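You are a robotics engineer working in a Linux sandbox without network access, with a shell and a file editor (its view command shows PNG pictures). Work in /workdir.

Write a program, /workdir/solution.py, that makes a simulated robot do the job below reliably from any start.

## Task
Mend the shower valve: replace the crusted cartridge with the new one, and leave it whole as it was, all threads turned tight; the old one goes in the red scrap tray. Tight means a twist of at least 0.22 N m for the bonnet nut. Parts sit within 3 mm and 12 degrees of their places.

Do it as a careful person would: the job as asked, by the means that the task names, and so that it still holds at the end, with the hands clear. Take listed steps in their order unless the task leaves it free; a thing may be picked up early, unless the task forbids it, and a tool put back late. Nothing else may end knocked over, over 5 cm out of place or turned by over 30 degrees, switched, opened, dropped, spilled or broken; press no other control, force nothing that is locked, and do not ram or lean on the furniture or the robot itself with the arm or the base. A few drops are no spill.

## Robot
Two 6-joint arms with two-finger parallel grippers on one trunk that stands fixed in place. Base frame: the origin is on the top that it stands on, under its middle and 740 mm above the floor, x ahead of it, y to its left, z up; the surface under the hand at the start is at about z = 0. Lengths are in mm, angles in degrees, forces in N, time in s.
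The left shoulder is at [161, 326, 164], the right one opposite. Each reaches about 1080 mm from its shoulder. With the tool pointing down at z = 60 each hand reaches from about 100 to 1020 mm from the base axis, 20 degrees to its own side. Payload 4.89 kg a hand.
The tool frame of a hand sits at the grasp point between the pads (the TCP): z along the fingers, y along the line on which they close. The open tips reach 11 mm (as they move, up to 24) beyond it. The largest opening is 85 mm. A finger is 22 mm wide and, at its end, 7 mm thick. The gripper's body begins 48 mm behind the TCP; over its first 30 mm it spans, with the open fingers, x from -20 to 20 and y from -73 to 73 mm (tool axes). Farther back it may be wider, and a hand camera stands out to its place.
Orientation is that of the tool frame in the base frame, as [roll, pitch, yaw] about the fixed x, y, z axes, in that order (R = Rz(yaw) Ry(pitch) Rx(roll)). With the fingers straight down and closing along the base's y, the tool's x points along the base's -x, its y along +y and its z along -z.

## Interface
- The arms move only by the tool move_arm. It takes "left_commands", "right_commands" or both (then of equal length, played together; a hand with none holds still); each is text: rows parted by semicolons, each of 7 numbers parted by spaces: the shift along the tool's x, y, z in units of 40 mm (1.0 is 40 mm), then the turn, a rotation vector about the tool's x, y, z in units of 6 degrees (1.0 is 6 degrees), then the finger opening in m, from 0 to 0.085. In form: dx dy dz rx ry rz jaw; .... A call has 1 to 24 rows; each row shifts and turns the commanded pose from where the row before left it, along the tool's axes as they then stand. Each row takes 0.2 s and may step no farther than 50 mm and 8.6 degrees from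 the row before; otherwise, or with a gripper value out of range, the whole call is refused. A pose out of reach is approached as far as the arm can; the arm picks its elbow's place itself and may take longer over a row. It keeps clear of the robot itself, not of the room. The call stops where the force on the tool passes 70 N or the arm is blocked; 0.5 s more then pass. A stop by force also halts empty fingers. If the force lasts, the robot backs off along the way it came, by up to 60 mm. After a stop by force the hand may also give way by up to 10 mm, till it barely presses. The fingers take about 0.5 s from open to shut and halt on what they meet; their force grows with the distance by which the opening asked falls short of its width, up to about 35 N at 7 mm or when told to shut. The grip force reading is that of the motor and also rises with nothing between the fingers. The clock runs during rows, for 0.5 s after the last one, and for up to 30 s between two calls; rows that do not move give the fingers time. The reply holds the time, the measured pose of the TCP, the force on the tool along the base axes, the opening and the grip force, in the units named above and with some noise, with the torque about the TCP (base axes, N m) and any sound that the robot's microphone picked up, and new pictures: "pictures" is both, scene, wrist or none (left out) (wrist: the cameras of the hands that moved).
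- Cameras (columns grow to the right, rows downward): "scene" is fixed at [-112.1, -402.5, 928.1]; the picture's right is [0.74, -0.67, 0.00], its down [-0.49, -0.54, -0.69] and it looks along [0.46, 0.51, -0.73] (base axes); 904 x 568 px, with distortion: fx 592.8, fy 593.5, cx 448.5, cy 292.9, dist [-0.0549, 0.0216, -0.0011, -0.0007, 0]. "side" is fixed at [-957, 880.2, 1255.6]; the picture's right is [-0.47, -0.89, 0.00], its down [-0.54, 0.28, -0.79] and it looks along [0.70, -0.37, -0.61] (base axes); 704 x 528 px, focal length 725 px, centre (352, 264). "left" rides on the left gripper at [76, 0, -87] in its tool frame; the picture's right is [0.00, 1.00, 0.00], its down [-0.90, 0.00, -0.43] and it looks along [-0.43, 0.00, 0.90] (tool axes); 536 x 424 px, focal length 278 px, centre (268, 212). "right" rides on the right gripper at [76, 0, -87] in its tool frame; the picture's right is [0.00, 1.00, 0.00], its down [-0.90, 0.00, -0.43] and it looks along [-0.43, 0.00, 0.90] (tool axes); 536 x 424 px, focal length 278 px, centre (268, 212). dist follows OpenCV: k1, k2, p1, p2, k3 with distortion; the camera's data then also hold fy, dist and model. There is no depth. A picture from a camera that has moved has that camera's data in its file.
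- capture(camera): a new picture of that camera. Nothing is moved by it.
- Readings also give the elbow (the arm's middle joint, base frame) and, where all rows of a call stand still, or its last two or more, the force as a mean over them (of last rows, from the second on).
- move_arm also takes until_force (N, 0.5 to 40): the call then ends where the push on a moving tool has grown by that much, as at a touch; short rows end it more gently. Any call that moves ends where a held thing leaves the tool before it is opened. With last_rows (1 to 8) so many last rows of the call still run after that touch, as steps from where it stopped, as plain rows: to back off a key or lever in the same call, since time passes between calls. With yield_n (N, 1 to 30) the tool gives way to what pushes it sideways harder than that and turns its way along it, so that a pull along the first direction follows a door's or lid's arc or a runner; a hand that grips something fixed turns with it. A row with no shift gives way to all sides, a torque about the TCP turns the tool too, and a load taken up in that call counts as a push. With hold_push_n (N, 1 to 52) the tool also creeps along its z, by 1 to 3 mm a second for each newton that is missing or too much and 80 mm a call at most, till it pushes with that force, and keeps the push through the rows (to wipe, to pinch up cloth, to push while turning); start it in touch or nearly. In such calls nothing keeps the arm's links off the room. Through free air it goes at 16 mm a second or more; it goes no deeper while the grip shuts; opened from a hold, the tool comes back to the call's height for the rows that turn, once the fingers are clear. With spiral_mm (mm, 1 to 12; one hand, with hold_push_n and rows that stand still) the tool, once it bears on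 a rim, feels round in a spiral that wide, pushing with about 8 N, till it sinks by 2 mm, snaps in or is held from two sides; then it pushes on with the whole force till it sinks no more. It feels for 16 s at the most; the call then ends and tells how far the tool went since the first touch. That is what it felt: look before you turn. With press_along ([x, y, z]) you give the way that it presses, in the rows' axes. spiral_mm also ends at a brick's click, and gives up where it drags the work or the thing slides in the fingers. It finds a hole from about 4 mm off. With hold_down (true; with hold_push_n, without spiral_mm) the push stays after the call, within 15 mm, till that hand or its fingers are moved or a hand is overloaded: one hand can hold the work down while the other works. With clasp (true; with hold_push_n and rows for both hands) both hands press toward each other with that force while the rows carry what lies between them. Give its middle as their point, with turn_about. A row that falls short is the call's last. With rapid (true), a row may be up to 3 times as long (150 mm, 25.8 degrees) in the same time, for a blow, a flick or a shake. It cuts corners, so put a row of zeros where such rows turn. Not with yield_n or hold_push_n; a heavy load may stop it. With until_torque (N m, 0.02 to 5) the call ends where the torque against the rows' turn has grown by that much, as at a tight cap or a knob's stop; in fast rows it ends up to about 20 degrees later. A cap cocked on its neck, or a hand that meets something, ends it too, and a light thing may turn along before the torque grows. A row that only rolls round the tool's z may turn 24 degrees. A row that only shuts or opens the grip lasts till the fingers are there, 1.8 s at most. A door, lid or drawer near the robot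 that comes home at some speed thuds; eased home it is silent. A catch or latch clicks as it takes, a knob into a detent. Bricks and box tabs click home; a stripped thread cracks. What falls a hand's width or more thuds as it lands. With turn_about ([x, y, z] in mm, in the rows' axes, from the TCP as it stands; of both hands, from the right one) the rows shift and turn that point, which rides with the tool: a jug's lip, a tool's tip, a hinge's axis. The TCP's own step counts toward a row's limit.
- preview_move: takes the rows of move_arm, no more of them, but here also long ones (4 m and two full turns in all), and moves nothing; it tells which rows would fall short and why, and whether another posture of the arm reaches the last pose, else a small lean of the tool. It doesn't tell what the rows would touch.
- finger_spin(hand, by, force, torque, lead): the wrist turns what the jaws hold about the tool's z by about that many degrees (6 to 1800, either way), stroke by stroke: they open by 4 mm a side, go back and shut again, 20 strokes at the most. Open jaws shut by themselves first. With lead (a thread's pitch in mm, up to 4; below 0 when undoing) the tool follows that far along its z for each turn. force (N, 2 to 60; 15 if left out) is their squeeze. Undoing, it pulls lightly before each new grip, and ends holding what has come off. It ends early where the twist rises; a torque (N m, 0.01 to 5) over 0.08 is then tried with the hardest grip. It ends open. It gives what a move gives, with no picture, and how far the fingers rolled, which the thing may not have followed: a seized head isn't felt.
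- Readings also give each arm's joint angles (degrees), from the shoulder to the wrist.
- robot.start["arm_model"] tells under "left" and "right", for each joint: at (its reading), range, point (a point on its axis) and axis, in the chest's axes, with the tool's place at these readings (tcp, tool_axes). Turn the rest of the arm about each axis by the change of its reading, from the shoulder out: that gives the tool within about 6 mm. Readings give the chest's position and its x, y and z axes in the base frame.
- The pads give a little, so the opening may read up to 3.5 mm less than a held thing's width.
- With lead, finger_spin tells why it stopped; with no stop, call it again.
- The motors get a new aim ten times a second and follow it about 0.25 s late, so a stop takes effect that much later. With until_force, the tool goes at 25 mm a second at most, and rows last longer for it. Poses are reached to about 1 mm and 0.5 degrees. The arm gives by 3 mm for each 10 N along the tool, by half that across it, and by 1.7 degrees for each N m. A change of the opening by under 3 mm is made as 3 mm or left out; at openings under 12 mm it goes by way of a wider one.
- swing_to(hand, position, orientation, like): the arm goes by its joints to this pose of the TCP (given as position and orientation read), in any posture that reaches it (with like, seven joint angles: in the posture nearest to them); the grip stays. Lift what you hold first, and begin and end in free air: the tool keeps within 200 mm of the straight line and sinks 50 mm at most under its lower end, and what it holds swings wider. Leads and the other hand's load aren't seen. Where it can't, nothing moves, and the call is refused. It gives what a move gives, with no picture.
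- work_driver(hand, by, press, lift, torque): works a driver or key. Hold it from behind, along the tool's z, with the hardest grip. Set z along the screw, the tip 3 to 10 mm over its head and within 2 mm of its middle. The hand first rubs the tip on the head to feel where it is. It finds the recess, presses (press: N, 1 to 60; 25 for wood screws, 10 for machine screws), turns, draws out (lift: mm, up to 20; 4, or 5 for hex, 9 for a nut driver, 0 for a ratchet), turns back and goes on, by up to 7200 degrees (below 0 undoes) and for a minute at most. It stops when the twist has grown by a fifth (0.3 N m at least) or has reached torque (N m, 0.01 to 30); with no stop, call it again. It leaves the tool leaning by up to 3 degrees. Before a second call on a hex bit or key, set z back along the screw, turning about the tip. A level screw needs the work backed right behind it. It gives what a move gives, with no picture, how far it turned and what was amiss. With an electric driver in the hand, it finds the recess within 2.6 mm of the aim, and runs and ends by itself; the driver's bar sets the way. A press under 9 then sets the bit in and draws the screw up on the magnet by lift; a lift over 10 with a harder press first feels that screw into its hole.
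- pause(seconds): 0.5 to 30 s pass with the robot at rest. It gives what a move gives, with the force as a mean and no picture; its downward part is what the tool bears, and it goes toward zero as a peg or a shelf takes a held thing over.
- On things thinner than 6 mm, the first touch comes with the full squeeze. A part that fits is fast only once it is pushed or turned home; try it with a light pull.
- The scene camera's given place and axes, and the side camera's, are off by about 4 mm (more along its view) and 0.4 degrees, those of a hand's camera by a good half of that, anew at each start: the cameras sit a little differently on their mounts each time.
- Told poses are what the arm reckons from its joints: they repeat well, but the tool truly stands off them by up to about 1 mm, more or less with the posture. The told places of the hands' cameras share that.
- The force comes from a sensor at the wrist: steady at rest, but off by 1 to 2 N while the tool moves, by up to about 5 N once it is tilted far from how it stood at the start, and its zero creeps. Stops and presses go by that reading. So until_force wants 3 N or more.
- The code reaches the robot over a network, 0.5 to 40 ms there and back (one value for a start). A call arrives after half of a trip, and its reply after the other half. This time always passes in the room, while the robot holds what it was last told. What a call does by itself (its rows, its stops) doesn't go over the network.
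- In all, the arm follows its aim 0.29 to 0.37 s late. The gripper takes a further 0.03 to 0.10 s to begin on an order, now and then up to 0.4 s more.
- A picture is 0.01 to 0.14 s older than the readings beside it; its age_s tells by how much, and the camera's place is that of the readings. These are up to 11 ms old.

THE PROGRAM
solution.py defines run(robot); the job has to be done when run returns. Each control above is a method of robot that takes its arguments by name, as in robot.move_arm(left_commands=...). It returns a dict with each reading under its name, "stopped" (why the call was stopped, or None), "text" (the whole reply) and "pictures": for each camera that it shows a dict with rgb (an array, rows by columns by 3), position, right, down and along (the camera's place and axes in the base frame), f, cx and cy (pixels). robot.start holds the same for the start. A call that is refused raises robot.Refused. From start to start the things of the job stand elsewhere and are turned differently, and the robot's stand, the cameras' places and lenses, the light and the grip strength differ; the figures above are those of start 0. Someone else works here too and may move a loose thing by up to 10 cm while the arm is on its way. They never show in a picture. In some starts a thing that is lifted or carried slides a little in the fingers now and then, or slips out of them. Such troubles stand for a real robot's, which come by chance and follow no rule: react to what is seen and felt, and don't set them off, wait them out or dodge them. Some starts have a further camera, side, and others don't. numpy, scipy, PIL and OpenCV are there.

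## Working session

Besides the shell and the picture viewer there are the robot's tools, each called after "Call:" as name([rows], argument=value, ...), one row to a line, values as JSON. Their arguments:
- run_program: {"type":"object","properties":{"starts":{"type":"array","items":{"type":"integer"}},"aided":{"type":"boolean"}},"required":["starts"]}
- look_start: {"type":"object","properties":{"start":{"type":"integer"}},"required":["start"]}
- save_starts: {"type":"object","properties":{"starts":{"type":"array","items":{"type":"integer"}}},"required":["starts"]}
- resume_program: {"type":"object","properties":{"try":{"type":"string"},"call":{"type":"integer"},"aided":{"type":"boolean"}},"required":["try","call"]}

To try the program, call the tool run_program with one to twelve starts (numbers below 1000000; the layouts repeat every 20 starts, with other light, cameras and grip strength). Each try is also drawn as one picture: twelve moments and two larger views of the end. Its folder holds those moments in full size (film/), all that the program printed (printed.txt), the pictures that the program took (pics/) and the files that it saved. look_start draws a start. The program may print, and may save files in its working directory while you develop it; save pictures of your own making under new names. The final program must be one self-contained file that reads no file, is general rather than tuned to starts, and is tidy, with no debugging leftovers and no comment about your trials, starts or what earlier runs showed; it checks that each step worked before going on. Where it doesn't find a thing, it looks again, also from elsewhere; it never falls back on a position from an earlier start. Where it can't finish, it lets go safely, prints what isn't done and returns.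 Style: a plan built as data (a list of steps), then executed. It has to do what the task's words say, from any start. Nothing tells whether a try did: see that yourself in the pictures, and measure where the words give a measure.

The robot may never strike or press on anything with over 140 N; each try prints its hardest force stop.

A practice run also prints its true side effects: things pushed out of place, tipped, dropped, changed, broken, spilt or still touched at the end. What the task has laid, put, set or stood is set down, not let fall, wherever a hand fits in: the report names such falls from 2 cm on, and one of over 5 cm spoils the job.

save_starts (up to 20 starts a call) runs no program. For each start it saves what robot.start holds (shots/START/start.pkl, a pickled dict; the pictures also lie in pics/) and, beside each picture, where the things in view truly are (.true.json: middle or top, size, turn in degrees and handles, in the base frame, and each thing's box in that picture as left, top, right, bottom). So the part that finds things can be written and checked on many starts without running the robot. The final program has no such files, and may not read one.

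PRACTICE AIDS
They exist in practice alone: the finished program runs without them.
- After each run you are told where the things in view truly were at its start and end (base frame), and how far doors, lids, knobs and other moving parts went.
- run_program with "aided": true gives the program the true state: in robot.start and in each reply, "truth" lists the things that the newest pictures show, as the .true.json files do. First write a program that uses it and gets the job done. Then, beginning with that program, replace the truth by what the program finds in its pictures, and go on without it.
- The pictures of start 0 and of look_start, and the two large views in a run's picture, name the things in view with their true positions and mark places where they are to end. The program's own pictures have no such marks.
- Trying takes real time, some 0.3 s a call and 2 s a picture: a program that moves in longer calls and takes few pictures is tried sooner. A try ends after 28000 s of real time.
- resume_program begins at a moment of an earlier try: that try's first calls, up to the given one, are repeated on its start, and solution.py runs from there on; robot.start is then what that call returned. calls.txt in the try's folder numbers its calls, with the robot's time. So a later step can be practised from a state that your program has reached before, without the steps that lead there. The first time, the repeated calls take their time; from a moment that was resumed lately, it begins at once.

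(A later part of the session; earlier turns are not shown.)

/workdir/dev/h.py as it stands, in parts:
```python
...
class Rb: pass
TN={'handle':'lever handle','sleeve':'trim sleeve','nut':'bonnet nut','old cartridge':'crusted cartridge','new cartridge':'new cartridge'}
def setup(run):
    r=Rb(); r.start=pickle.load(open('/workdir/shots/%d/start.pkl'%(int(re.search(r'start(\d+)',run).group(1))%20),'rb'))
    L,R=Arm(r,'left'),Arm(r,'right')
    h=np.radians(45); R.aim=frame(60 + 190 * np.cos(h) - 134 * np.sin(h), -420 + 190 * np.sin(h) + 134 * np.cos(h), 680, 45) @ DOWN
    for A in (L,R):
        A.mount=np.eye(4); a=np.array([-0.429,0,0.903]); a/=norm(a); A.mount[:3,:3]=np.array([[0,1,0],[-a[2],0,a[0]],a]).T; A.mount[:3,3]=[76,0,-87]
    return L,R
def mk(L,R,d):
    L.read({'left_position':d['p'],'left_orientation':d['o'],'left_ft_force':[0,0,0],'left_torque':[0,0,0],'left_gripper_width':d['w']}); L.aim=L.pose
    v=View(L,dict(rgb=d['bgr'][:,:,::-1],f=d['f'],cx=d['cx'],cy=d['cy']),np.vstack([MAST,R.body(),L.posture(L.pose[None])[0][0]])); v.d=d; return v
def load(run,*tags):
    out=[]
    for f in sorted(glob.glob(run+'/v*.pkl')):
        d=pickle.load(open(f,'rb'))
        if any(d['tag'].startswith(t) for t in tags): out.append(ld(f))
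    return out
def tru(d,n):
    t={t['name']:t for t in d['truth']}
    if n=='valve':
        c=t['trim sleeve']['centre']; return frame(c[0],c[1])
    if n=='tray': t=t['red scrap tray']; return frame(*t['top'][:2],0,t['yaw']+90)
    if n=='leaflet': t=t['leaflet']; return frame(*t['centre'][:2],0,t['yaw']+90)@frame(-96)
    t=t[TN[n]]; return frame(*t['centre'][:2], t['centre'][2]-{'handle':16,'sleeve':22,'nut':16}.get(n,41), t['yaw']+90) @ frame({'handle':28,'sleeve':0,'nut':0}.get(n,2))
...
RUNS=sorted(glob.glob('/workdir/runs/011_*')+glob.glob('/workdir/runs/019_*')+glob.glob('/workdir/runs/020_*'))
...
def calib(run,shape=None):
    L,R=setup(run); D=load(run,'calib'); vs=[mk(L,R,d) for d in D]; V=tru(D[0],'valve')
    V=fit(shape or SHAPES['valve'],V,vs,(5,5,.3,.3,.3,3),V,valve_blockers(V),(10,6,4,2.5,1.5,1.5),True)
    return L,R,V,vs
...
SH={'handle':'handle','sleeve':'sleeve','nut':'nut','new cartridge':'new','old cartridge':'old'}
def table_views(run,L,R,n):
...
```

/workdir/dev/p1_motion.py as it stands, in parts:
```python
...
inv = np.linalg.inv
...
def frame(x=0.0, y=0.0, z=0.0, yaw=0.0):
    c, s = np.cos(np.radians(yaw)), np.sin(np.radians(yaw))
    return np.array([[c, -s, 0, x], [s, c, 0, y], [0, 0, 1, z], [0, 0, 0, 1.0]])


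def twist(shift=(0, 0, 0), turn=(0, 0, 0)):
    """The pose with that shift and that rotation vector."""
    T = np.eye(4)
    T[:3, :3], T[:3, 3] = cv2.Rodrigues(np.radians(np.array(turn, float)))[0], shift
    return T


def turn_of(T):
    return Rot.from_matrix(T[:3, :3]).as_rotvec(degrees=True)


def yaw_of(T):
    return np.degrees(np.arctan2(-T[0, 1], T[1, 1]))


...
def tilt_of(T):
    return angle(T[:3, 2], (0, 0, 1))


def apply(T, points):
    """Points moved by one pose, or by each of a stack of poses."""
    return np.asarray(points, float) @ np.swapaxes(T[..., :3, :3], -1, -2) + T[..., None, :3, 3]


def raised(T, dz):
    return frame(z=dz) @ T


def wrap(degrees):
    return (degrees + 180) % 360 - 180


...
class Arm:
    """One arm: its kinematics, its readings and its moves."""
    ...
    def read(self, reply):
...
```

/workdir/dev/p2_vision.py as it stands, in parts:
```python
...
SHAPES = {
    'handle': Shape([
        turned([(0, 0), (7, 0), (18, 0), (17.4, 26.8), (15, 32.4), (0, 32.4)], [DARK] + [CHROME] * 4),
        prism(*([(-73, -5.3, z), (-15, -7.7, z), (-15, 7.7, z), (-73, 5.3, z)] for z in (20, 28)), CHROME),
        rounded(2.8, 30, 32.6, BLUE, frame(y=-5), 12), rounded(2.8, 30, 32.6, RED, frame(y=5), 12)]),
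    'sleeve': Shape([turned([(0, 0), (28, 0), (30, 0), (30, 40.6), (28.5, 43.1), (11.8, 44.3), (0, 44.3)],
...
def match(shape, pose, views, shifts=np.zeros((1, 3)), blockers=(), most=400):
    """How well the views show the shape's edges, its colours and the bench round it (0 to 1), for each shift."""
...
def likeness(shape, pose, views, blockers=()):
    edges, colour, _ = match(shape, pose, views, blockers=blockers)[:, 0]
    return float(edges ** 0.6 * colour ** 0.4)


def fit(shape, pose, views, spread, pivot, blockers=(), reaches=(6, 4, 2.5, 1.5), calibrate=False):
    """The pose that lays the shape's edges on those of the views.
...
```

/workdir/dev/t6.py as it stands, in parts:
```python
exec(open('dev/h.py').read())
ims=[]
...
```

View /workdir/dev/a.png

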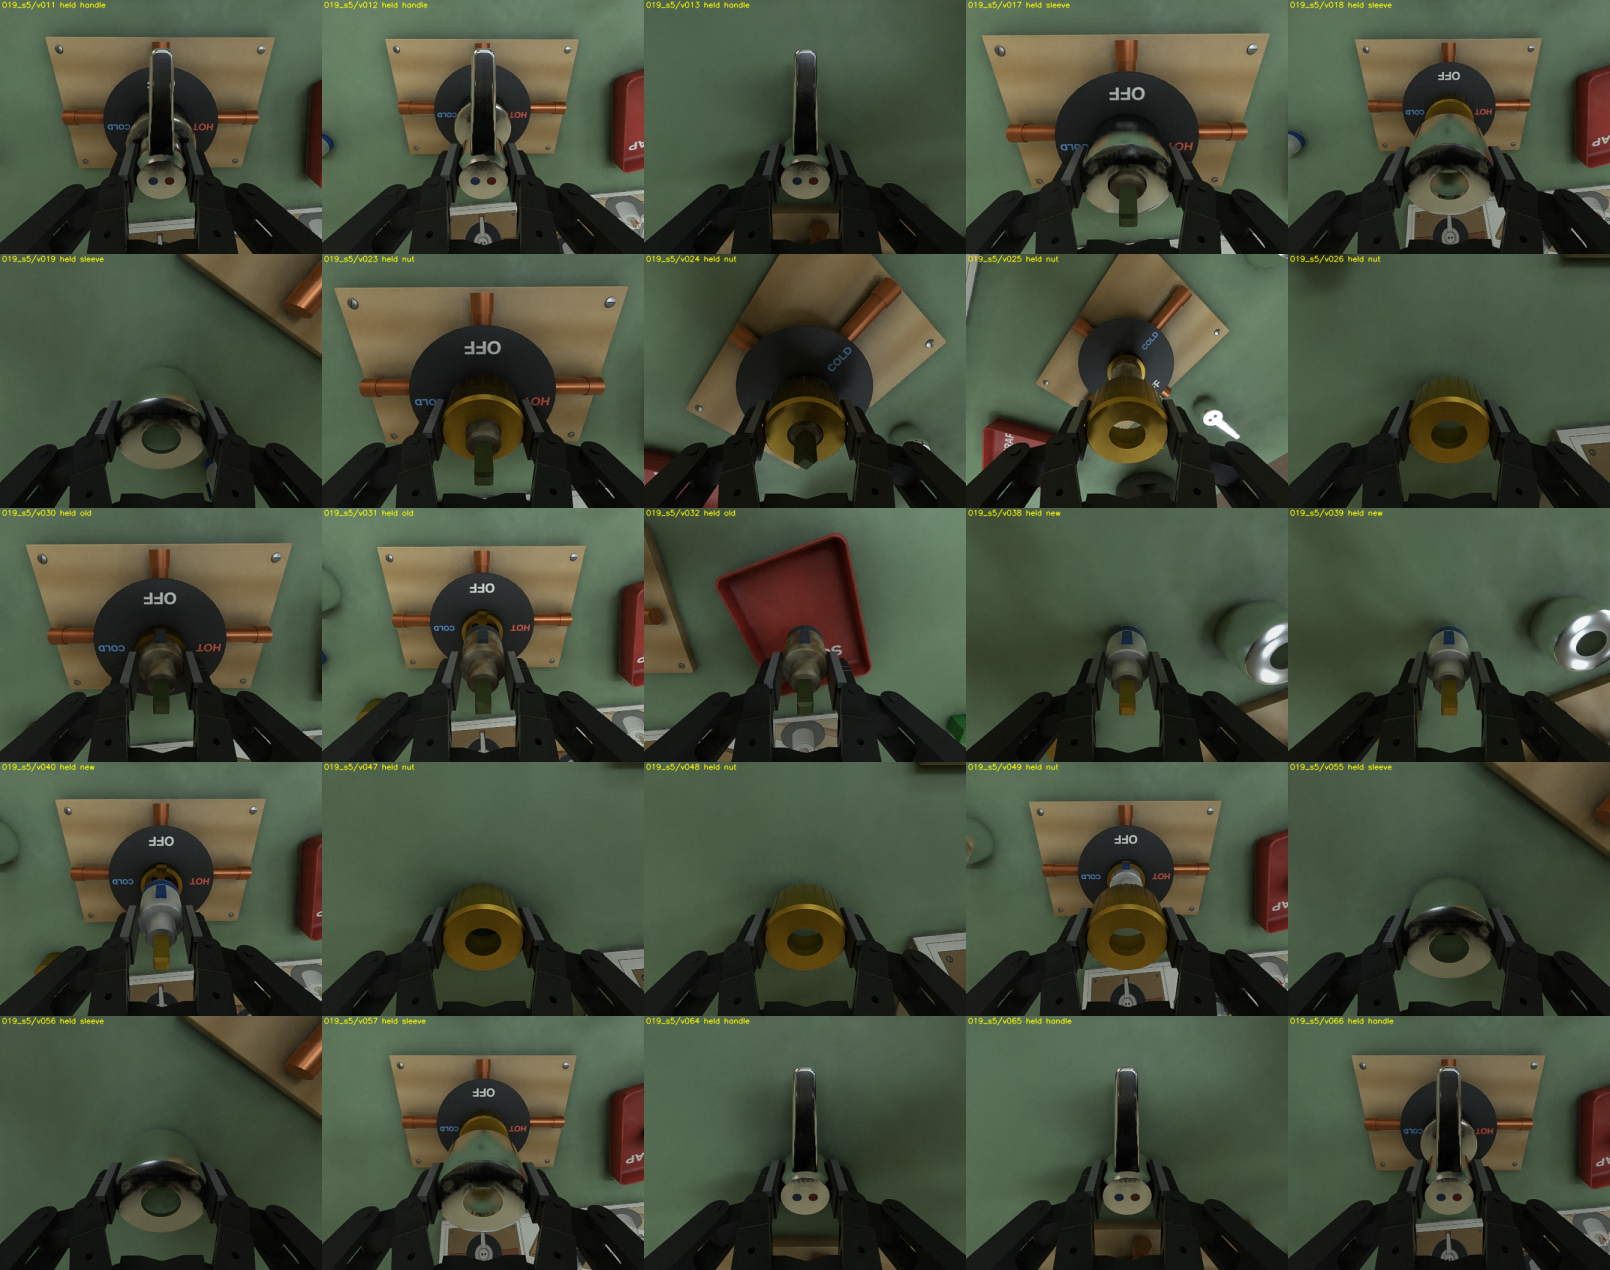

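```bash
cd /workdir && grep -H -E "SLIDE|LOST|left the tool|MOVED|TROUBLE|thud" runs/019_*/printed.txt runs/020_*/printed.txt runs/011_*/printed.txt | cut -c6-260
```

```text
019_start10/printed.txt:  SLIDE sleeve held sleeve call 172 t 411.0 dt 3.9 [388.4 -88.1 165.6] [  0.55   0.27  10.1    0.   -75.9   58.8 ] -> [  -9.09   55.33  128.65   59.   -107.3     6.5 ] [444.0, -80.0, 37.0]
019_start10/printed.txt:TROUBLE stopped in row 6 (left hand): the held thing left the tool; the commanded pose is now the measured one call 172
019_start10/printed.txt:  SLIDE sleeve trouble call 173 t 412.5 dt 5.4 [388.4 -88.1 165.6] [  -9.09   55.33  128.65   59.   -107.3     6.5 ] -> [ 189.19   48.22  133.61   93.   -179.3     0.  ] [375.0, 106.0, 31.0]
019_start11/printed.txt:  SLIDE handle held handle call 39 t 53.5 dt 5.0 [145.  125.3 131.1] [ 27.97  -0.17   8.36   2.   -90.    35.6 ] -> [  78.23 -110.71  116.9    90.    103.      0.  ] [68.0, 15.0, 13.0]
019_start11/printed.txt:TROUBLE stopped in row 9 (left hand): the held thing left the tool; the commanded pose is now the measured one call 39
019_start12/printed.txt:TROUBLE no way to [ 120.05 -275.41   44.6 ] call 74
019_start2/printed.txt:TROUBLE stopped in row 5 (left hand): the force on the tool passed its limit at 70 N (the readings are from after the stop); the commanded pose is now the measured one call 42
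019_start5/printed.txt:  SLIDE new held new call 118 t 241.7 dt 6.0 [310.7 189.3 139.5] [  2.59   0.03  17.4    0.   -90.1   34.8 ] -> [  0.76  -0.33  17.5    0.   -91.    34.8 ] [310.0, 189.0, 122.0]
020_start13/printed.txt:  SLIDE old held old call 102 t 403.3 dt 6.0 [429.7 485.3 106.5] [  1.73  -0.36  15.6    0.   -89.9   34.8 ] -> [  1.73  -0.36  15.5    0.   -83.9   34.8 ] [428.0, 485.0, 91.0]
020_start13/printed.txt:TROUBLE missed handle[168.84  53.25   0.  ] call 204
020_start15/printed.txt:  SLIDE handle held handle call 43 t 59.3 dt 1.7 [309.6 -10.1 159.8] [ 27.82   0.23   9.75   1.   -89.9   35.7 ] -> [ 29.66   0.05  34.75  12.   -89.9   36.  ] [280.0, -10.0, 125.0]
020_start15/printed.txt:  SLIDE nut held nut call 86 t 272.4 dt 9.1 [ 424.7 -220.3  102.6] [-1.1   0.22 11.    0.   51.9  53.1 ] -> [ 0.57 -0.35 11.61  0.   51.   53.1 ] [424.0, -220.0, 91.0]
020_start15/printed.txt:  SLIDE new held new call 124 t 322.6 dt 1.3 [ 329.2 -184.    75.2] [   2.03    0.75   15.5     0.   -135.     34.8 ] -> [   1.87    0.93   34.2     0.   -136.     20.9 ] [331.0, -183.0, 41.0]
020_start15/printed.txt:  SLIDE new held new call 127 t 326.5 dt 5.2 [ 329.2 -184.1   75.1] [   1.87    0.93   34.2     0.   -136.     20.9 ] -> [   1.95    0.81   34.1     0.   -136.     85.3 ] [331.0, -183.0, 41.0]
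020_start15/printed.txt:TROUBLE LOST new{'name': 'new cartridge', 'centre': [331.0, -183.0, 41.0], 'size': [35.0, 39.0, 82.0], 'yaw': 98.0, 'tilt': 0, 'foot_top_z': [0.0, 82.0]} call 128
020_start17/printed.txt:  SLIDE handle held handle call 46 t 62.1 dt 5.8 [ 226.1 -221.3   45.6] [ 28.58   0.35  10.35   1.   -89.9   35.5 ] -> [ -8.35   0.83  26.57   4.   -90.1   14.7 ] [231.0, -228.0, 19.0]
020_start17/printed.txt:TROUBLE stopped in row 14 (left hand): the held thing left the tool; the commanded pose is now the measured one call 46
020_start18/printed.txt:  SLIDE sleeve held sleeve call 180 t 467.2 dt 10.4 [ 311.3 -110.2  113.8] [  0.41  -0.11   7.2    0.   -90.3   59.6 ] -> [ -1.69   0.18   6.8    9.   -90.3   59.6 ] [313.0, -110.0, 107.0]
020_start18/printed.txt:  SLIDE sleeve held sleeve call 186 t 473.4 dt 16.6 [ 310.4 -110.1   99.5] [ -1.69   0.18   6.8    9.   -90.3   59.6 ] -> [ -1.57   0.09   7.51   7.   -90.2   59.6 ] [312.0, -110.0, 92.0]
020_start19/printed.txt:  SLIDE old held old call 103 t 266.2 dt 10.2 [195.2 176.8  60.3] [  2.08   0.36  15.2    0.   -89.7   34.7 ] -> [  2.17   0.16  15.3    0.   -84.7   34.7 ] [193.0, 177.0, 45.0]
020_start19/printed.txt:  SLIDE sleeve held sleeve call 173 t 429.1 dt 2.1 [374.9 254.2  46.7] [ -0.42  -0.04   6.9    0.   -90.2   59.7 ] -> [  0.32  -0.9   10.7    1.   -90.2   59.7 ] [374.0, 254.0, 36.0]
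020_start19/printed.txt:  SLIDE sleeve held sleeve call 177 t 434.7 dt 7.7 [258.5 -59.7 165.2] [  0.32  -0.9   10.7    1.   -90.2   59.7 ] -> [  0.52  -0.3   12.2    0.   -95.    59.3 ] [258.0, -60.0, 153.0]
020_start24/printed.txt:  SLIDE nut held nut call 83 t 413.1 dt 1.2 [310.  190.1  98.6] [ 0.24 -0.26 18.1   0.   67.41 53.6 ] -> [-0.23 -0.3  21.6   0.   73.41 52.5 ] [310.0, 190.0, 77.0]
020_start24/printed.txt:TROUBLE stopped in row 4 (left hand): the force on the tool passed its limit at 70 N (the readings are from after the stop); the commanded pose is now the measured one call 83
011_start0/printed.txt:  SLIDE sleeve held sleeve call 53 t 71.1 dt 2.1 [210.3 190.  166.7] [  0.58  -0.    10.9    0.   -89.7   59.5 ] -> [  0.25  -0.    29.7    1.   -89.8   59.5 ] [210.0, 190.0, 137.0]
011_start0/printed.txt:  SLIDE sleeve held sleeve call 59 t 79.1 dt 10.1 [420.7 399.7  51. ] [  0.25  -0.    29.7    1.   -89.8   59.5 ] -> [  0.65   0.3   27.     0.   -89.8   59.5 ] [420.0, 400.0, 24.0]
011_start0/printed.txt:  SLIDE sleeve held sleeve call 172 t 438.1 dt 6.1 [208.7 191.4 165.6] [ -0.09   0.42  10.3    0.   -76.    58.8 ] -> [ -0.16   0.66  12.6    0.   -78.    58.4 ] [209.0, 192.0, 153.0]
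011_start9/printed.txt:  SLIDE handle held handle call 36 t 47.1 dt 1.4 [ 310.2 -109.8  158.8] [ 28.1   -0.49   9.2    2.   -90.2   35.6 ] -> [ 28.14  -0.1   32.85   3.   -90.2   36.  ] [282.0, -110.0, 126.0]
011_start9/printed.txt:  SLIDE handle held handle call 39 t 51.0 dt 5.3 [ 146.6 -124.4   49. ] [ 28.14  -0.1   32.85   3.   -90.2   36.  ] -> [ 27.66  -0.44  33.95   6.   -90.2   36.  ] [119.0, -125.0, 15.0]
011_start9/printed.txt:  SLIDE handle held handle call 41 t 52.6 dt 6.9 [ 146.1 -124.9   47.2] [ 27.66  -0.44  33.95   6.   -90.2   36.  ] -> [ 28.26   0.16  31.05   0.   -90.2   36.  ] [118.0, -125.0, 16.0]
```

```bash
cd /workdir && cat > dev/t7.py <<'EOF'
exec(open('dev/h.py').read())
GRIPZ={'handle':27,'sleeve':29,'nut':25,'old cartridge':56,'new cartridge':56}
def gauge(shape, view, grasp):
    tool=view.tool
    def refined(pose, spread):
        pivot=twist(apply(pose,[shape.middle])[0]-tool[:3,3])@tool
        pose=fit(shape,pose,[view],spread,pivot,reaches=(5,3,2,1.5))
        return likeness(shape,pose,[view]),pose
    kept=refined(tool@grasp,(1.5,.5,1.5,.3,1.5,3))
    slides=np.array([(x,0,z) for x in np.arange(-9,9.1,1.5) for z in np.arange(-4.5,30.1,1.5)])@tool[:3,:3].T
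    rough=[]
    for pitch in range(-18,19,6):
        pose=tool@twist((0,0,12),(0,pitch,0))@grasp
        sh=slides-12*tool[:3,2]
        e,c,_=match(shape,pose,[view],sh,most=120)
        s=e**.6*c**.4
        rough.append((s.max(),twist(sh[s.argmax()])@pose))
    moved=max((refined(p,(3,.7,3,1,6,5)) for _,p in sorted(rough,key=lambda r:-r[0])[:3]),key=lambda r:r[0])
    return kept,moved
LN={v:k for k,v in SH.items()}
for run in RUNS[int(sys.argv[1]):int(sys.argv[2])]:
    L,R,V,_=calib(run); prev=None
    for d in load(run,'held','at'):
        n=LN[d['tag'].split()[1]]
        v=mk(L,R,d)
        try: T=tru(d,n)
        except KeyError: continue
        if d['tag'].startswith('at'):
            T0=frame(*v.tool[:2,3],v.tool[2,3]-GRIPZ[n],yaw_of(T) if n not in('nut','sleeve') else yaw_of(v.tool)); G=inv(v.tool)@T0; continue
        t0=time.time(); (s1,P1),(s2,P2)=gauge(SHAPES[n],v,G)
        t=[t for t in d['truth'] if t['name']==TN[n]][0]
        def rep(P):
            D=inv(v.tool@G)@P; c=(apply(P,[SHAPES[n].middle])[0]-t['centre'])@v.tool[:3,:3]
            return 'd %5.1f %5.1f %5.1f tilt %4.1f yaw %5.1f | err %5.1f %5.1f %5.1f'%(*(apply(P,[SHAPES[n].middle])[0]-apply(v.tool@G,[SHAPES[n].middle])[0])@v.tool[:3,:3],tilt_of(P),yaw_of(D),*c)
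        print(d['file'][5:-4],'%-6s'%SH[n],'t%2d'%t['tilt'],'%.2f'%s1,rep(P1),'|| %.2f'%s2,rep(P2),'%.1fs'%(time.time()-t0),'<<<' if s2>s1+.04 else '')
EOF
(python3 dev/t7.py 0 10 > dev/o7a.txt &  python3 dev/t7.py 10 20 > dev/o7b.txt; wait); head -50 dev/o7a.txt; wc -l dev/o7?.txt
```

```text
dir/runs/011_start0/v011 handle t 1 0.68 d   0.1  -0.2  -0.4 tilt  1.0 yaw  -0.7 | err   0.2  -0.4   2.8 || 0.94 d  -1.0   0.1  -2.7 tilt  1.3 yaw   0.1 | err  -0.9  -0.2   0.4 0.1s <<<
dir/runs/011_start0/v012 handle t 1 0.68 d   0.1  -0.3  -0.6 tilt  0.8 yaw  -1.2 | err  -0.1  -0.6   2.1 || 0.93 d  -1.3   0.0  -2.3 tilt  1.6 yaw   0.3 | err  -1.4  -0.2   0.5 0.1s <<<
dir/runs/011_start0/v013 handle t 1 0.73 d  -0.2  -0.1  -0.2 tilt  0.7 yaw  -0.1 | err  -1.0   0.2   2.5 || 0.95 d  -1.2   0.1  -2.2 tilt  2.1 yaw   0.1 | err  -2.0   0.3   0.4 0.1s <<<
dir/runs/011_start0/v017 sleeve t 0 0.50 d   0.2  -0.1  -0.8 tilt  0.9 yaw   0.7 | err  -0.4  -0.1  -4.8 || 0.85 d  -0.3   0.1   4.0 tilt  0.1 yaw  -0.5 | err  -0.9   0.1  -0.1 0.1s <<<
dir/runs/011_start0/v018 sleeve t 1 0.46 d  -0.4   0.2  -0.6 tilt  0.8 yaw  -0.1 | err  -0.6   0.1 -23.4 || 0.91 d   1.0  -0.1  22.3 tilt  0.7 yaw   1.9 | err   0.7  -0.2  -0.6 0.1s <<<
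dir/runs/011_start0/v019 sleeve t 1 0.25 d  -0.5  -0.1  -0.1 tilt  0.1 yaw   0.0 | err  -1.0   0.6 -23.4 || 0.94 d  -0.4  -0.1  23.6 tilt  0.6 yaw  -0.2 | err  -0.9   0.6   0.3 0.1s <<<
dir/runs/011_start0/v023 nut    t 0 0.79 d  -1.0   0.1   1.0 tilt  0.3 yaw   0.1 | err  -1.0   0.1   0.4 || 0.79 d  -1.1   0.1   1.1 tilt  0.4 yaw  -0.1 | err  -1.1   0.1   0.5 0.1s 
dir/runs/011_start0/v024 nut    t 2 0.81 d  -0.9  -0.0   0.7 tilt  1.4 yaw  -0.1 | err  -0.1   0.1   0.1 || 0.81 d  -1.1   0.1   0.9 tilt  2.0 yaw  -0.6 | err  -0.4   0.2   0.3 0.1s 
dir/runs/011_start0/v025 nut    t 2 0.91 d  -1.1  -0.1   0.8 tilt  1.4 yaw   0.3 | err  -0.4   0.1  -0.1 || 0.91 d  -1.3   0.0   1.0 tilt  1.8 yaw  -0.7 | err  -0.5   0.1   0.0 0.1s 
dir/runs/011_start0/v026 nut    t 1 0.90 d  -1.3  -0.1   1.1 tilt  1.0 yaw  -0.3 | err  -0.6   0.1   0.3 || 0.90 d  -1.4  -0.1   1.2 tilt  1.1 yaw  -0.3 | err  -0.7   0.1   0.4 0.1s 
dir/runs/011_start0/v030 old    t 0 0.73 d   0.5  -0.0  -0.2 tilt  1.8 yaw  -0.3 | err  -0.1   0.1  -3.4 || 0.79 d   0.4   0.0   2.8 tilt  0.9 yaw  -0.2 | err  -0.2   0.1  -0.4 0.1s <<<
dir/runs/011_start0/v031 old    t 0 0.89 d   0.3   0.0   2.4 tilt  0.3 yaw   0.2 | err   0.3   0.1  -0.8 || 0.90 d  -0.1   0.0   3.3 tilt  0.4 yaw   0.1 | err  -0.1   0.1   0.2 0.1s 
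dir/runs/011_start0/v032 old    t 0 0.82 d   0.1   0.1   0.2 tilt  0.8 yaw   0.0 | err  -0.4  -0.1  -3.1 || 0.90 d  -0.2   0.1   3.3 tilt  0.7 yaw  -0.0 | err  -0.7  -0.0   0.0 0.1s <<<
dir/runs/011_start0/v038 new    t 0 0.89 d   0.4   0.1   1.7 tilt  0.3 yaw   0.6 | err  -0.2  -0.1  -0.9 || 0.88 d   0.6   0.1   1.8 tilt  0.3 yaw   0.5 | err  -0.1  -0.1  -0.8 0.1s 
dir/runs/011_start0/v039 new    t 0 0.80 d   0.2   0.0  -0.0 tilt  1.0 yaw   0.5 | err  -0.6  -0.1  -2.7 || 0.88 d   0.6   0.1   1.7 tilt  0.5 yaw   0.5 | err  -0.1  -0.1  -1.0 0.1s <<<
dir/runs/011_start0/v040 new    t 0 0.81 d   0.3   0.1   0.6 tilt  2.1 yaw   0.5 | err  -0.2   0.4  -2.0 || 0.87 d   0.5   0.0   2.2 tilt  0.4 yaw   0.4 | err   0.1   0.3  -0.4 0.1s <<<
dir/runs/011_start0/v046 nut    t 0 0.91 d  -1.1  -0.0  -0.0 tilt  0.3 yaw  -0.1 | err  -0.8   0.3   0.0 || 0.91 d  -1.1   0.0   0.0 tilt  0.3 yaw   0.2 | err  -0.8   0.3   0.1 0.1s 
dir/runs/011_start0/v047 nut    t 0 0.89 d  -1.2  -0.0   0.1 tilt  0.4 yaw  -0.0 | err  -1.1   0.2  -0.0 || 0.89 d  -1.2  -0.0   0.1 tilt  0.5 yaw  -0.3 | err  -1.1   0.2  -0.0 0.1s 
dir/runs/011_start0/v048 nut    t 0 0.93 d  -0.9   0.1  -0.1 tilt  0.1 yaw  -0.2 | err  -0.6   0.4  -0.3 || 0.93 d  -1.0   0.1   0.0 tilt  0.4 yaw  -0.8 | err  -0.7   0.4  -0.2 0.1s 
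dir/runs/011_start0/v054 sleeve t 0 0.97 d  -0.2   0.1   2.9 tilt  0.4 yaw   0.1 | err  -0.1  -0.3  -0.6 || 0.97 d  -0.9   0.0   3.4 tilt  0.1 yaw   0.3 | err  -0.8  -0.4  -0.0 0.1s 
dir/runs/011_start0/v055 sleeve t 0 0.96 d  -0.3   0.1   2.9 tilt  0.5 yaw   0.2 | err  -0.1  -0.4  -0.6 || 0.97 d  -0.5   0.0   3.2 tilt  0.3 yaw   0.2 | err  -0.4  -0.4  -0.4 0.1s 
dir/runs/011_start0/v056 sleeve t 0 0.60 d   1.0  -0.1  -0.9 tilt  1.5 yaw  -0.2 | err   1.2  -0.8  -6.4 || 0.91 d  -0.5   0.0   5.0 tilt  0.6 yaw   0.5 | err  -0.4  -0.6  -0.5 0.1s <<<
dir/runs/011_start0/v062 handle t 0 0.94 d  -0.4   0.2  -2.4 tilt  0.6 yaw  -0.2 | err  -1.4   0.1   0.2 || 0.94 d  -0.3   0.2  -2.6 tilt  0.5 yaw  -0.2 | err  -1.3   0.1   0.0 0.1s 
dir/runs/011_start0/v063 handle t 0 0.92 d  -0.5   0.1  -2.2 tilt  0.7 yaw  -0.2 | err  -1.4   0.3   0.5 || 0.92 d  -0.5   0.1  -2.3 tilt  0.7 yaw  -0.2 | err  -1.3   0.3   0.4 0.1s 
dir/runs/011_start0/v064 handle t 0 0.91 d  -0.9  -0.2  -1.6 tilt  1.5 yaw   0.5 | err  -2.2  -0.2   1.3 || 0.92 d  -1.3  -0.3  -1.1 tilt  2.0 yaw   0.2 | err  -2.6  -0.3   1.8 0.1s 
dir/runs/011_start9/v011 handle t 2 0.95 d  -0.9  -0.0  -1.8 tilt  1.7 yaw  -0.2 | err  -1.5   0.3  -0.3 || 0.94 d  -0.3  -0.0  -2.5 tilt  1.3 yaw  -0.1 | err  -0.9   0.3  -1.0 0.1s 
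dir/runs/011_start9/v012 handle t 3 0.46 d  -0.0  -0.5  -0.4 tilt  0.2 yaw  -0.1 | err  -0.6  -0.5 -22.5 || 0.94 d  -1.0  -0.1  22.8 tilt  3.4 yaw   0.2 | err  -1.7  -0.1   0.7 0.1s <<<
dir/runs/011_start9/v013 handle t 5 0.42 d   0.4  -0.2  -0.2 tilt  0.5 yaw   1.5 | err   0.3  -0.1 -23.4 || 0.94 d  -1.8  -0.0  23.4 tilt  6.1 yaw   0.2 | err  -1.9   0.2   0.2 0.1s <<<
dir/runs/011_start9/v017 sleeve t 0 0.63 d  -0.0   0.0  -0.7 tilt  1.2 yaw   0.0 | err   0.3   0.4  -4.3 || 0.86 d  -1.2   0.0   3.2 tilt  0.1 yaw  -0.4 | err  -0.9   0.4  -0.3 0.1s <<<
dir/runs/011_start9/v018 sleeve t 0 0.90 d  -0.7   0.0   2.8 tilt  0.5 yaw   0.4 | err  -0.7   0.0  -0.7 || 0.94 d  -1.6  -0.0   3.5 tilt  0.5 yaw   1.4 | err  -1.6  -0.0   0.0 0.1s <<<
dir/runs/011_start9/v019 sleeve t 0 0.90 d  -0.7   0.0   2.9 tilt  1.0 yaw  -0.2 | err  -0.7   0.6  -0.3 || 0.94 d  -1.7   0.1   3.7 tilt  0.1 yaw   1.2 | err  -1.6   0.6   0.5 0.1s <<<
dir/runs/011_start9/v023 nut    t 0 0.79 d  -1.6  -0.1   0.4 tilt  0.7 yaw  -0.5 | err  -1.4   0.1   0.2 || 0.79 d  -1.6  -0.1   0.5 tilt  0.7 yaw  -0.6 | err  -1.4   0.1   0.2 0.1s 
dir/runs/011_start9/v024 nut    t 1 0.82 d  -0.5   0.0   1.5 tilt  1.0 yaw   0.2 | err  -1.0   0.0  -0.4 || 0.82 d  -0.6  -0.0   1.6 tilt  1.1 yaw   0.4 | err  -1.0  -0.0  -0.3 0.1s 
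dir/runs/011_start9/v025 nut    t 1 0.90 d  -0.7   0.0   1.6 tilt  1.3 yaw  -0.7 | err  -0.7  -0.6  -0.4 || 0.90 d  -0.8  -0.0   1.7 tilt  1.4 yaw  -1.4 | err  -0.8  -0.6  -0.3 0.1s 
dir/runs/011_start9/v026 nut    t 1 0.90 d  -0.9  -0.0   2.0 tilt  0.9 yaw   0.3 | err  -1.0  -0.1  -0.1 || 0.90 d  -0.8  -0.1   1.9 tilt  1.1 yaw   1.1 | err  -0.9  -0.2  -0.1 0.1s 
dir/runs/011_start9/v030 old    t 0 0.80 d  -0.3  -0.0   1.9 tilt  0.2 yaw  -0.0 | err  -0.5  -0.3  -1.0 || 0.81 d  -0.5  -0.1   2.2 tilt  0.3 yaw  -0.2 | err  -0.7  -0.3  -0.7 0.2s 
dir/runs/011_start9/v031 old    t 0 0.89 d  -0.5  -0.1   2.2 tilt  0.1 yaw   0.2 | err  -0.3   0.0  -0.3 || 0.89 d  -0.0  -0.1   2.0 tilt  0.7 yaw   0.2 | err   0.2   0.0  -0.5 0.1s 
dir/runs/011_start9/v032 old    t 0 0.89 d  -0.6  -0.1   2.1 tilt  0.6 yaw   0.0 | err  -0.7   0.5  -0.6 || 0.89 d  -1.0  -0.1   2.7 tilt  0.4 yaw   0.0 | err  -1.0   0.5  -0.0 0.1s 
dir/runs/011_start9/v038 new    t 0 0.75 d   0.2  -0.0   0.4 tilt  0.6 yaw   0.2 | err   0.2   0.5  -3.1 || 0.86 d  -0.1  -0.0   3.3 tilt  0.2 yaw   0.2 | err  -0.1   0.5  -0.2 0.1s <<<
dir/runs/011_start9/v039 new    t 0 0.75 d   0.2  -0.0   0.1 tilt  0.8 yaw  -0.1 | err  -0.1   0.1  -3.7 || 0.85 d  -0.0  -0.0   3.2 tilt  0.2 yaw  -0.0 | err  -0.3   0.1  -0.6 0.1s <<<
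dir/runs/011_start9/v040 new    t 0 0.73 d  -0.0  -0.0   1.2 tilt  2.2 yaw   0.7 | err  -0.4  -0.2  -2.1 || 0.81 d  -0.3  -0.0   3.6 tilt  0.8 yaw   0.8 | err  -0.6  -0.2   0.3 0.1s <<<
dir/runs/011_start9/v046 nut    t 0 0.91 d  -1.3  -0.0   0.3 tilt  0.4 yaw  -0.6 | err  -0.7   0.3  -0.1 || 0.91 d  -1.3  -0.0   0.3 tilt  0.4 yaw  -0.3 | err  -0.7   0.3  -0.0 0.1s 
dir/runs/011_start9/v047 nut    t 0 0.88 d  -1.4   0.0   0.4 tilt  0.4 yaw   0.1 | err  -1.7   0.2   0.6 || 0.89 d  -1.4   0.1   0.4 tilt  0.6 yaw  -0.9 | err  -1.7   0.3   0.6 0.1s 
dir/runs/011_start9/v048 nut    t 0 0.93 d  -0.9  -0.1   0.0 tilt  0.1 yaw   0.1 | err  -1.3   0.3  -0.1 || 0.93 d  -1.0  -0.1   0.1 tilt  0.2 yaw   0.0 | err  -1.4   0.3  -0.0 0.1s 
dir/runs/011_start9/v054 sleeve t 0 0.90 d   0.2   0.0   1.9 tilt  0.9 yaw  -0.3 | err   1.0   0.5  -1.1 || 0.91 d  -0.7   0.1   2.6 tilt  0.7 yaw   1.5 | err   0.0   0.5  -0.4 0.1s 
dir/runs/011_start9/v055 sleeve t 0 0.91 d  -0.0  -0.0   2.0 tilt  1.1 yaw  -0.1 | err  -0.3  -0.3  -0.3 || 0.90 d  -0.9   0.1   2.7 tilt  0.9 yaw   0.3 | err  -1.1  -0.2   0.4 0.1s 
dir/runs/011_start9/v056 sleeve t 0 0.89 d  -0.5  -0.1   2.2 tilt  0.8 yaw  -0.8 | err  -0.8   0.3   0.0 || 0.91 d  -1.4  -0.1   2.9 tilt  0.3 yaw  -0.4 | err  -1.7   0.3   0.7 0.1s 
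dir/runs/011_start9/v062 handle t 0 0.66 d  -0.8   0.3   1.6 tilt  1.1 yaw   0.8 | err  -0.5   0.7   4.4 || 0.93 d  -3.1  -0.1  -1.5 tilt  2.0 yaw   0.1 | err  -2.8   0.3   1.3 0.1s <<<
dir/runs/011_start9/v063 handle t 0 0.66 d  -0.4   0.0   1.1 tilt  0.3 yaw   0.9 | err  -0.2   0.4   4.1 || 0.94 d  -2.9  -0.3  -1.9 tilt  1.5 yaw   0.2 | err  -2.7   0.1   1.1 0.1s <<<
dir/runs/011_start9/v064 handle t 0 0.69 d  -0.8   0.2   1.7 tilt  1.0 yaw  -0.2 | err  -0.6   0.2   5.3 || 0.94 d  -1.3  -0.2  -3.7 tilt  0.2 yaw   0.2 | err  -1.1  -0.1  -0.1 0.1s <<<
  185 dev/o7a.txt
  200 dev/o7b.txt
  385 total
```

```bash
cd /workdir && cat > dev/t8.py <<'EOF'
exec(open('dev/t7.py').read().split('for run in RUNS')[0])
import collections
for run in RUNS[int(sys.argv[1]):int(sys.argv[2])]:
    L,R,V,_=calib(run); seen=set(); line=run[-11:].ljust(12); out=[]
    a=np.array([-0.429,0,0.903]); 
    for d in load(run,'held'):
        n=LN[d['tag'].split()[1]]
        if n in seen or n=='new cartridge': continue
        seen.add(n); v=mk(L,R,d)
        T0=raised(V,{'handle':97.3,'sleeve':50,'nut':55,'old cartridge':36}[n])
        (s1,P1),(s2,P2)=gauge(SHAPES[n],v,inv(v.tool)@T0)
        P3=fit(SHAPES[n],P2,[v],(3,.7,3,.3,.3,5),twist(apply(P2,[SHAPES[n].middle])[0]-v.tool[:3,3])@v.tool) 
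        e=(apply(P2,[(0,0,16)])[0]-apply(T0,[(0,0,16)])[0])@v.tool[:3,:3]
        line+=' | %s %.2f %5.1f %5.1f %5.1f %4.1f'%(SH[n][:3],s2,*e,turn_of(inv(v.tool)@P2@inv(T0)@v.tool)[1])
    print(line,'| mount',L.mount[:3,3]-[76,0,-87], 'V err',V[:2,3]-np.round(V[:2,3]/10)*10)
EOF
(python3 dev/t8.py 0 10 > dev/o7a.txt &  python3 dev/t8.py 10 20 > dev/o7b.txt; wait); cat dev/o7?.txt
```

```text
/011_start0  | han 0.93   0.2  -0.3  -1.2 -0.9 | sle 0.86  -1.0  -0.0   0.0 -0.1 | nut 0.79  -1.1  -0.0   0.6 -0.4 | old 0.79   0.4   0.1  -0.2  1.0 | mount [-2.35 -1.83  0.71] V err [-0.11  0.12]
/011_start9  | han 0.95  -1.0   0.2  -0.4 -2.1 | sle 0.86  -1.1   0.1   0.1 -0.3 | nut 0.79  -1.3  -0.1   0.5 -0.8 | old 0.79  -0.4  -0.6  -0.3 -0.1 | mount [-0.23  0.82  0.69] V err [0.19 0.29]
/019_start1  | han 0.93  -0.6   0.0  -0.5 -2.3 | sle 0.87  -0.9   0.0   0.2 -0.5 | nut 0.79  -0.9   0.2   0.7 -0.4 | old 0.82   0.5  -0.4  -0.3  0.8 | mount [-1.83 -1.72 -0.58] V err [0.27 0.01]
019_start10  | han 0.95  -1.1   0.2  -0.3 -1.6 | sle 0.85  -0.4   0.3  -0.7  0.4 | nut 0.80  -1.3   0.1   0.4 -0.6 | old 0.82   0.2  -0.5  -0.3  1.3 | mount [-1.98  1.48  0.51] V err [-0.14 -0.05]
019_start11  | han 0.94  -1.2   0.7  -0.0 -3.1 | mount [-1.69 -0.03  1.31] V err [-0.55 -0.63]
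019_start12  | han 0.95  -0.8  -0.2  -0.5 -1.9 | sle 0.83  -1.1  -0.1   0.3 -0.6 | nut 0.79  -1.0  -0.0   0.6 -0.7 | mount [-3.93 -0.2   1.51] V err [0.08 0.21]
/019_start2  | han 0.94  -1.3  -0.0   0.2 -2.7 | mount [-1.45 -2.92 -2.04] V err [0.31 0.01]
/019_start3  | han 0.94  -1.0  -0.1  -0.4 -2.5 | sle 0.85  -2.1  -0.0   0.9  3.7 | nut 0.80  -1.2  -0.4   0.7 -0.4 | old 0.84   0.3  -0.0  -0.6  0.2 | mount [ 0.04 -0.02 -3.79] V err [-0.28  0.14]
/019_start5  | han 0.94  -0.6  -0.0  -0.7 -1.4 | sle 0.85  -0.1  -0.1  -0.3  5.1 | nut 0.80  -1.1   0.2   0.4 -0.4 | old 0.76  -0.1   0.4   1.2  1.3 | mount [-1.1  -0.52 -1.52] V err [-0.43  0.54]
/019_start6  | han 0.95  -0.2  -0.2  -0.4 -1.3 | sle 0.80  -1.2  -0.3   1.0  2.8 | nut 0.81  -1.0  -0.1   0.8 -0.6 | old 0.78  -0.2   0.4   0.2 -0.3 | mount [1.02 1.47 0.9 ] V err [0.05 0.18]
/019_start7  | han 0.95  -0.5  -0.0  -0.6 -1.9 | sle 0.84  -0.9   0.0   0.1  4.1 | nut 0.80  -0.8  -0.5   0.7 -0.5 | old 0.83   0.6   0.1  -0.3  0.6 | mount [-0.4  -0.18 -0.51] V err [ 0.25 -0.01]
/019_start8  | han 0.94  -0.6  -0.4  -0.4 -1.9 | sle 0.87  -0.9  -0.1   0.1 -0.2 | nut 0.81  -1.2  -0.1   0.4 -0.6 | old 0.78  -0.2  -0.7   0.2  0.3 | mount [-0.38 -1.42 -0.84] V err [0.05 0.48]
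020_start13  | han 0.93  -1.3   0.4  -0.0 -3.3 | sle 0.87  -0.4   0.0  -0.0 -0.0 | nut 0.80  -0.9  -0.1   0.5 -0.4 | old 0.78   0.5   0.5   1.3  1.7 | mount [-2.49 -0.06  0.01] V err [-0.17 -0.03]
020_start14  | han 0.95  -0.7  -0.3  -0.3 -2.0 | sle 0.87  -1.1   0.1   0.4 -0.2 | nut 0.80  -1.1   0.0   0.7 -0.5 | old 0.79   0.7  -0.1  -0.5  1.0 | mount [-0.53 -1.36 -2.68] V err [0.11 0.08]
020_start15  | han 0.95  -0.6   0.0  -0.3 -1.8 | sle 0.85  -2.1   0.1   0.8  2.9 | nut 0.80  -0.9  -0.2   0.5 -0.6 | old 0.79   0.7   0.3  -0.6  1.1 | mount [-1.57  0.58 -2.28] V err [ 0.39 -0.31]
020_start16  | han 0.95  -0.6   0.3  -0.4 -1.6 | sle 0.82  -0.2  -0.1  -0.2  0.2 | nut 0.81  -1.2  -0.1   0.8 -0.7 | old 0.80  -0.3  -0.1   0.1  0.1 | mount [-0.55  1.56 -2.99] V err [-0.14  0.04]
020_start17  | han 0.93  -1.1  -0.0  -0.1 -1.4 | mount [-1.07 -0.9   0.62] V err [-0.46 -0.28]
020_start18  | han 0.94  -1.9   0.5   0.3 -4.0 | sle 0.83  -2.3   0.2   0.4  2.5 | nut 0.80  -0.9   0.2   0.3 -0.7 | old 0.82   0.5   0.5  -0.3  0.9 | mount [-0.96  0.63  0.38] V err [-0.14 -0.35]
020_start19  | han 0.95  -0.2   0.2  -1.3 -1.3 | sle 0.83  -2.0   0.0   0.4  3.3 | nut 0.80  -1.2  -0.1   0.3 -0.7 | old 0.80   0.2  -0.2  -0.0  1.0 | mount [-2.3   0.81  1.4 ] V err [0.07 0.01]
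020_start24  | han 0.90  -1.6   0.2   0.4 -3.3 | sle 0.82  -0.3  -0.1  -0.1  0.1 | nut 0.81  -1.0  -0.0   0.5 -0.5 | mount [-2.94  1.44  3.03] V err [-0.27 -0.12]
```

```bash
cd /workdir && cat > dev/t9.py <<'EOF'
exec(open('dev/h.py').read())
for s in range(0,20,3):
    r=Rb(); r.start=pickle.load(open('shots/%d/start.pkl'%s,'rb'))
    for side in('left','right'):
        A=Arm(r,side); p=r.start['pictures'][side]; print(s,side,A.mount[:3,3],A.mount[:3,2]*100,A.mount[:3,0]*100,p['f'],p['cx'],p['cy'],p['rgb'].shape)
EOF
python3 dev/t9.py
```

```text
0 left [ 76.9   0.3 -86.5] [-42.93   0.    90.32] [  0.04 100.     0.01] 278.5 268.0 212.0 (424, 536, 3)
0 right [ 74.9  -0.8 -86.2] [-42.95  -0.05  90.3 ] [  0.05 100.     0.08] 278.5 268.0 212.0 (424, 536, 3)
3 left [ 75.5  -1.1 -86.7] [-43.12  -0.11  90.23] [ -0.1  100.     0.07] 278.5 268.0 212.0 (424, 536, 3)
3 right [ 75.8   0.6 -86.4] [-43.1   -0.02  90.24] [  0.   100.     0.03] 278.5 268.0 212.0 (424, 536, 3)
6 left [ 76.2  -1.  -86.3] [-43.14   0.02  90.21] [ -0.1  100.    -0.08] 278.5 268.0 212.0 (424, 536, 3)
6 right [ 74.6   0.2 -86. ] [-43.27   0.06  90.16] [ -0.03 100.    -0.09] 278.5 268.0 212.0 (424, 536, 3)
9 left [ 75.3    0.73 -86.7 ] [-43.06   0.03  90.25] [ -0.15 100.    -0.1 ] 278.5 268.0 212.0 (424, 536, 3)
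9 right [ 76.15  -0.67 -86.37] [-43.07   0.05  90.26] [ -0.18 100.    -0.14] 278.5 268.0 212.0 (424, 536, 3)
12 left [ 76.1   -0.97 -86.2 ] [-43.05  -0.09  90.26] [ -0.04 100.     0.07] 278.5 268.0 212.0 (424, 536, 3)
12 right [ 75.     0.78 -86.1 ] [-43.07  -0.04  90.25] [  0.03 100.     0.05] 278.5 268.0 212.0 (424, 536, 3)
15 left [ 75.75  -1.   -86.33] [-42.98  -0.22  90.29] [ -0.03 100.     0.22] 278.5 268.0 212.0 (424, 536, 3)
15 right [ 75.15   0.75 -86.13] [-42.95  -0.22  90.3 ] [ -0.04 100.     0.22] 278.5 268.0 212.0 (424, 536, 3)
18 left [ 75.3  -0.3 -86.8] [-43.18  -0.11  90.2 ] [ -0.08 100.     0.08] 278.5 268.0 212.0 (424, 536, 3)
18 right [ 76.15   0.5  -86.27] [-43.2   -0.03  90.19] [  0.04 100.     0.04] 278.5 268.0 212.0 (424, 536, 3)
```

```bash
cd /workdir && sed -i 's/a=np.array(\[-0.429,0,0.903\])/a=np.array([-0.4308,0,0.9025])/; s/A.mount\[:3,3\]=\[76,0,-87\]/A.mount[:3,3]=[75.6,0,-86.4]/' dev/h.py && cat > dev/t10.py <<'EOF'
exec(open('dev/h.py').read())
import collections
res=collections.defaultdict(list); M=[]
for run in RUNS:
    L,R,V,_=calib(run); M.append(L.mount[:3,3]-[75.6,0,-86.4])
    for n in ('new cartridge','nut','sleeve','handle'):
        vs=table_views(run,L,R,n)
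        if len(vs)<4: continue
        T=tru(vs[0].d,n); T[2,3]=0; ax=vs[-1].tool
        for key,sub in (('look',vs[:2]),('look+over',vs[:3]),('all',vs),('at',vs[3:])):
            P=fit(SHAPES[n],T,sub,(3,3,.1,.1,.1,3),T,reaches=(5,3,2,1.5))
            e=(P[:3,3]-T[:3,3])@ax[:3,:3]
            res[n,key].append([e[0],e[1],wrap(yaw_of(P)-yaw_of(T)),likeness(SHAPES[n],P,sub)])
print(np.mean(M,0),np.std(M,0))
for k,v in res.items(): print(k,len(v),np.mean(v,0),np.std(v,0),np.min(v,0)[3])
EOF
python3 dev/t10.py
```

```text
[-0.93 -0.12 -0.9 ] [1.13 1.23 1.72]
('new cartridge', 'look') 15 [0.15 0.21 0.09 0.87] [0.53 0.42 0.43 0.02] 0.8176714260304316
('new cartridge', 'look+over') 15 [ 0.07  0.22 -0.06  0.86] [0.51 0.38 0.43 0.02] 0.8224810958832766
('new cartridge', 'all') 15 [-0.    0.18 -0.03  0.86] [0.51 0.36 0.44 0.02] 0.8128496699960486
('new cartridge', 'at') 15 [-0.26  0.14 -0.09  0.86] [0.56 0.35 0.41 0.03] 0.7939804496466094
('nut', 'look') 14 [-0.26  0.12 -0.02  0.91] [0.35 0.31 0.59 0.01] 0.9026434543083981
('nut', 'look+over') 14 [-0.34  0.1   0.13  0.91] [0.32 0.33 0.63 0.01] 0.8966804648064944
('nut', 'all') 14 [-0.4   0.09  0.06  0.91] [0.33 0.34 0.88 0.01] 0.8972226693368903
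('nut', 'at') 14 [-0.69  0.07 -0.25  0.91] [0.34 0.38 0.69 0.01] 0.9019017376279705
('sleeve', 'look') 14 [-0.17  0.08 -0.12  0.96] [0.35 0.42 0.19 0.01] 0.9239758600003277
('sleeve', 'look+over') 14 [-0.18  0.06 -0.09  0.96] [0.34 0.41 0.23 0.01] 0.9468850694974605
('sleeve', 'all') 14 [-0.19  0.04 -0.06  0.96] [0.34 0.39 0.34 0.01] 0.9443426008767719
('sleeve', 'at') 14 [-0.45 -0.   -0.07  0.95] [0.36 0.34 0.45 0.01] 0.9118041898543808
('handle', 'look') 12 [-0.32  0.22  0.33  0.94] [0.29 0.31 0.36 0.01] 0.9234130550460902
('handle', 'look+over') 12 [-0.4   0.23  0.3   0.94] [0.29 0.32 0.28 0.01] 0.9248346551219672
('handle', 'all') 12 [-0.46  0.21  0.22  0.94] [0.29 0.32 0.18 0.01] 0.9253930554718849
('handle', 'at') 12 [-0.75  0.19  0.18  0.93] [0.33 0.34 0.17 0.01] 0.9228702675730095
```

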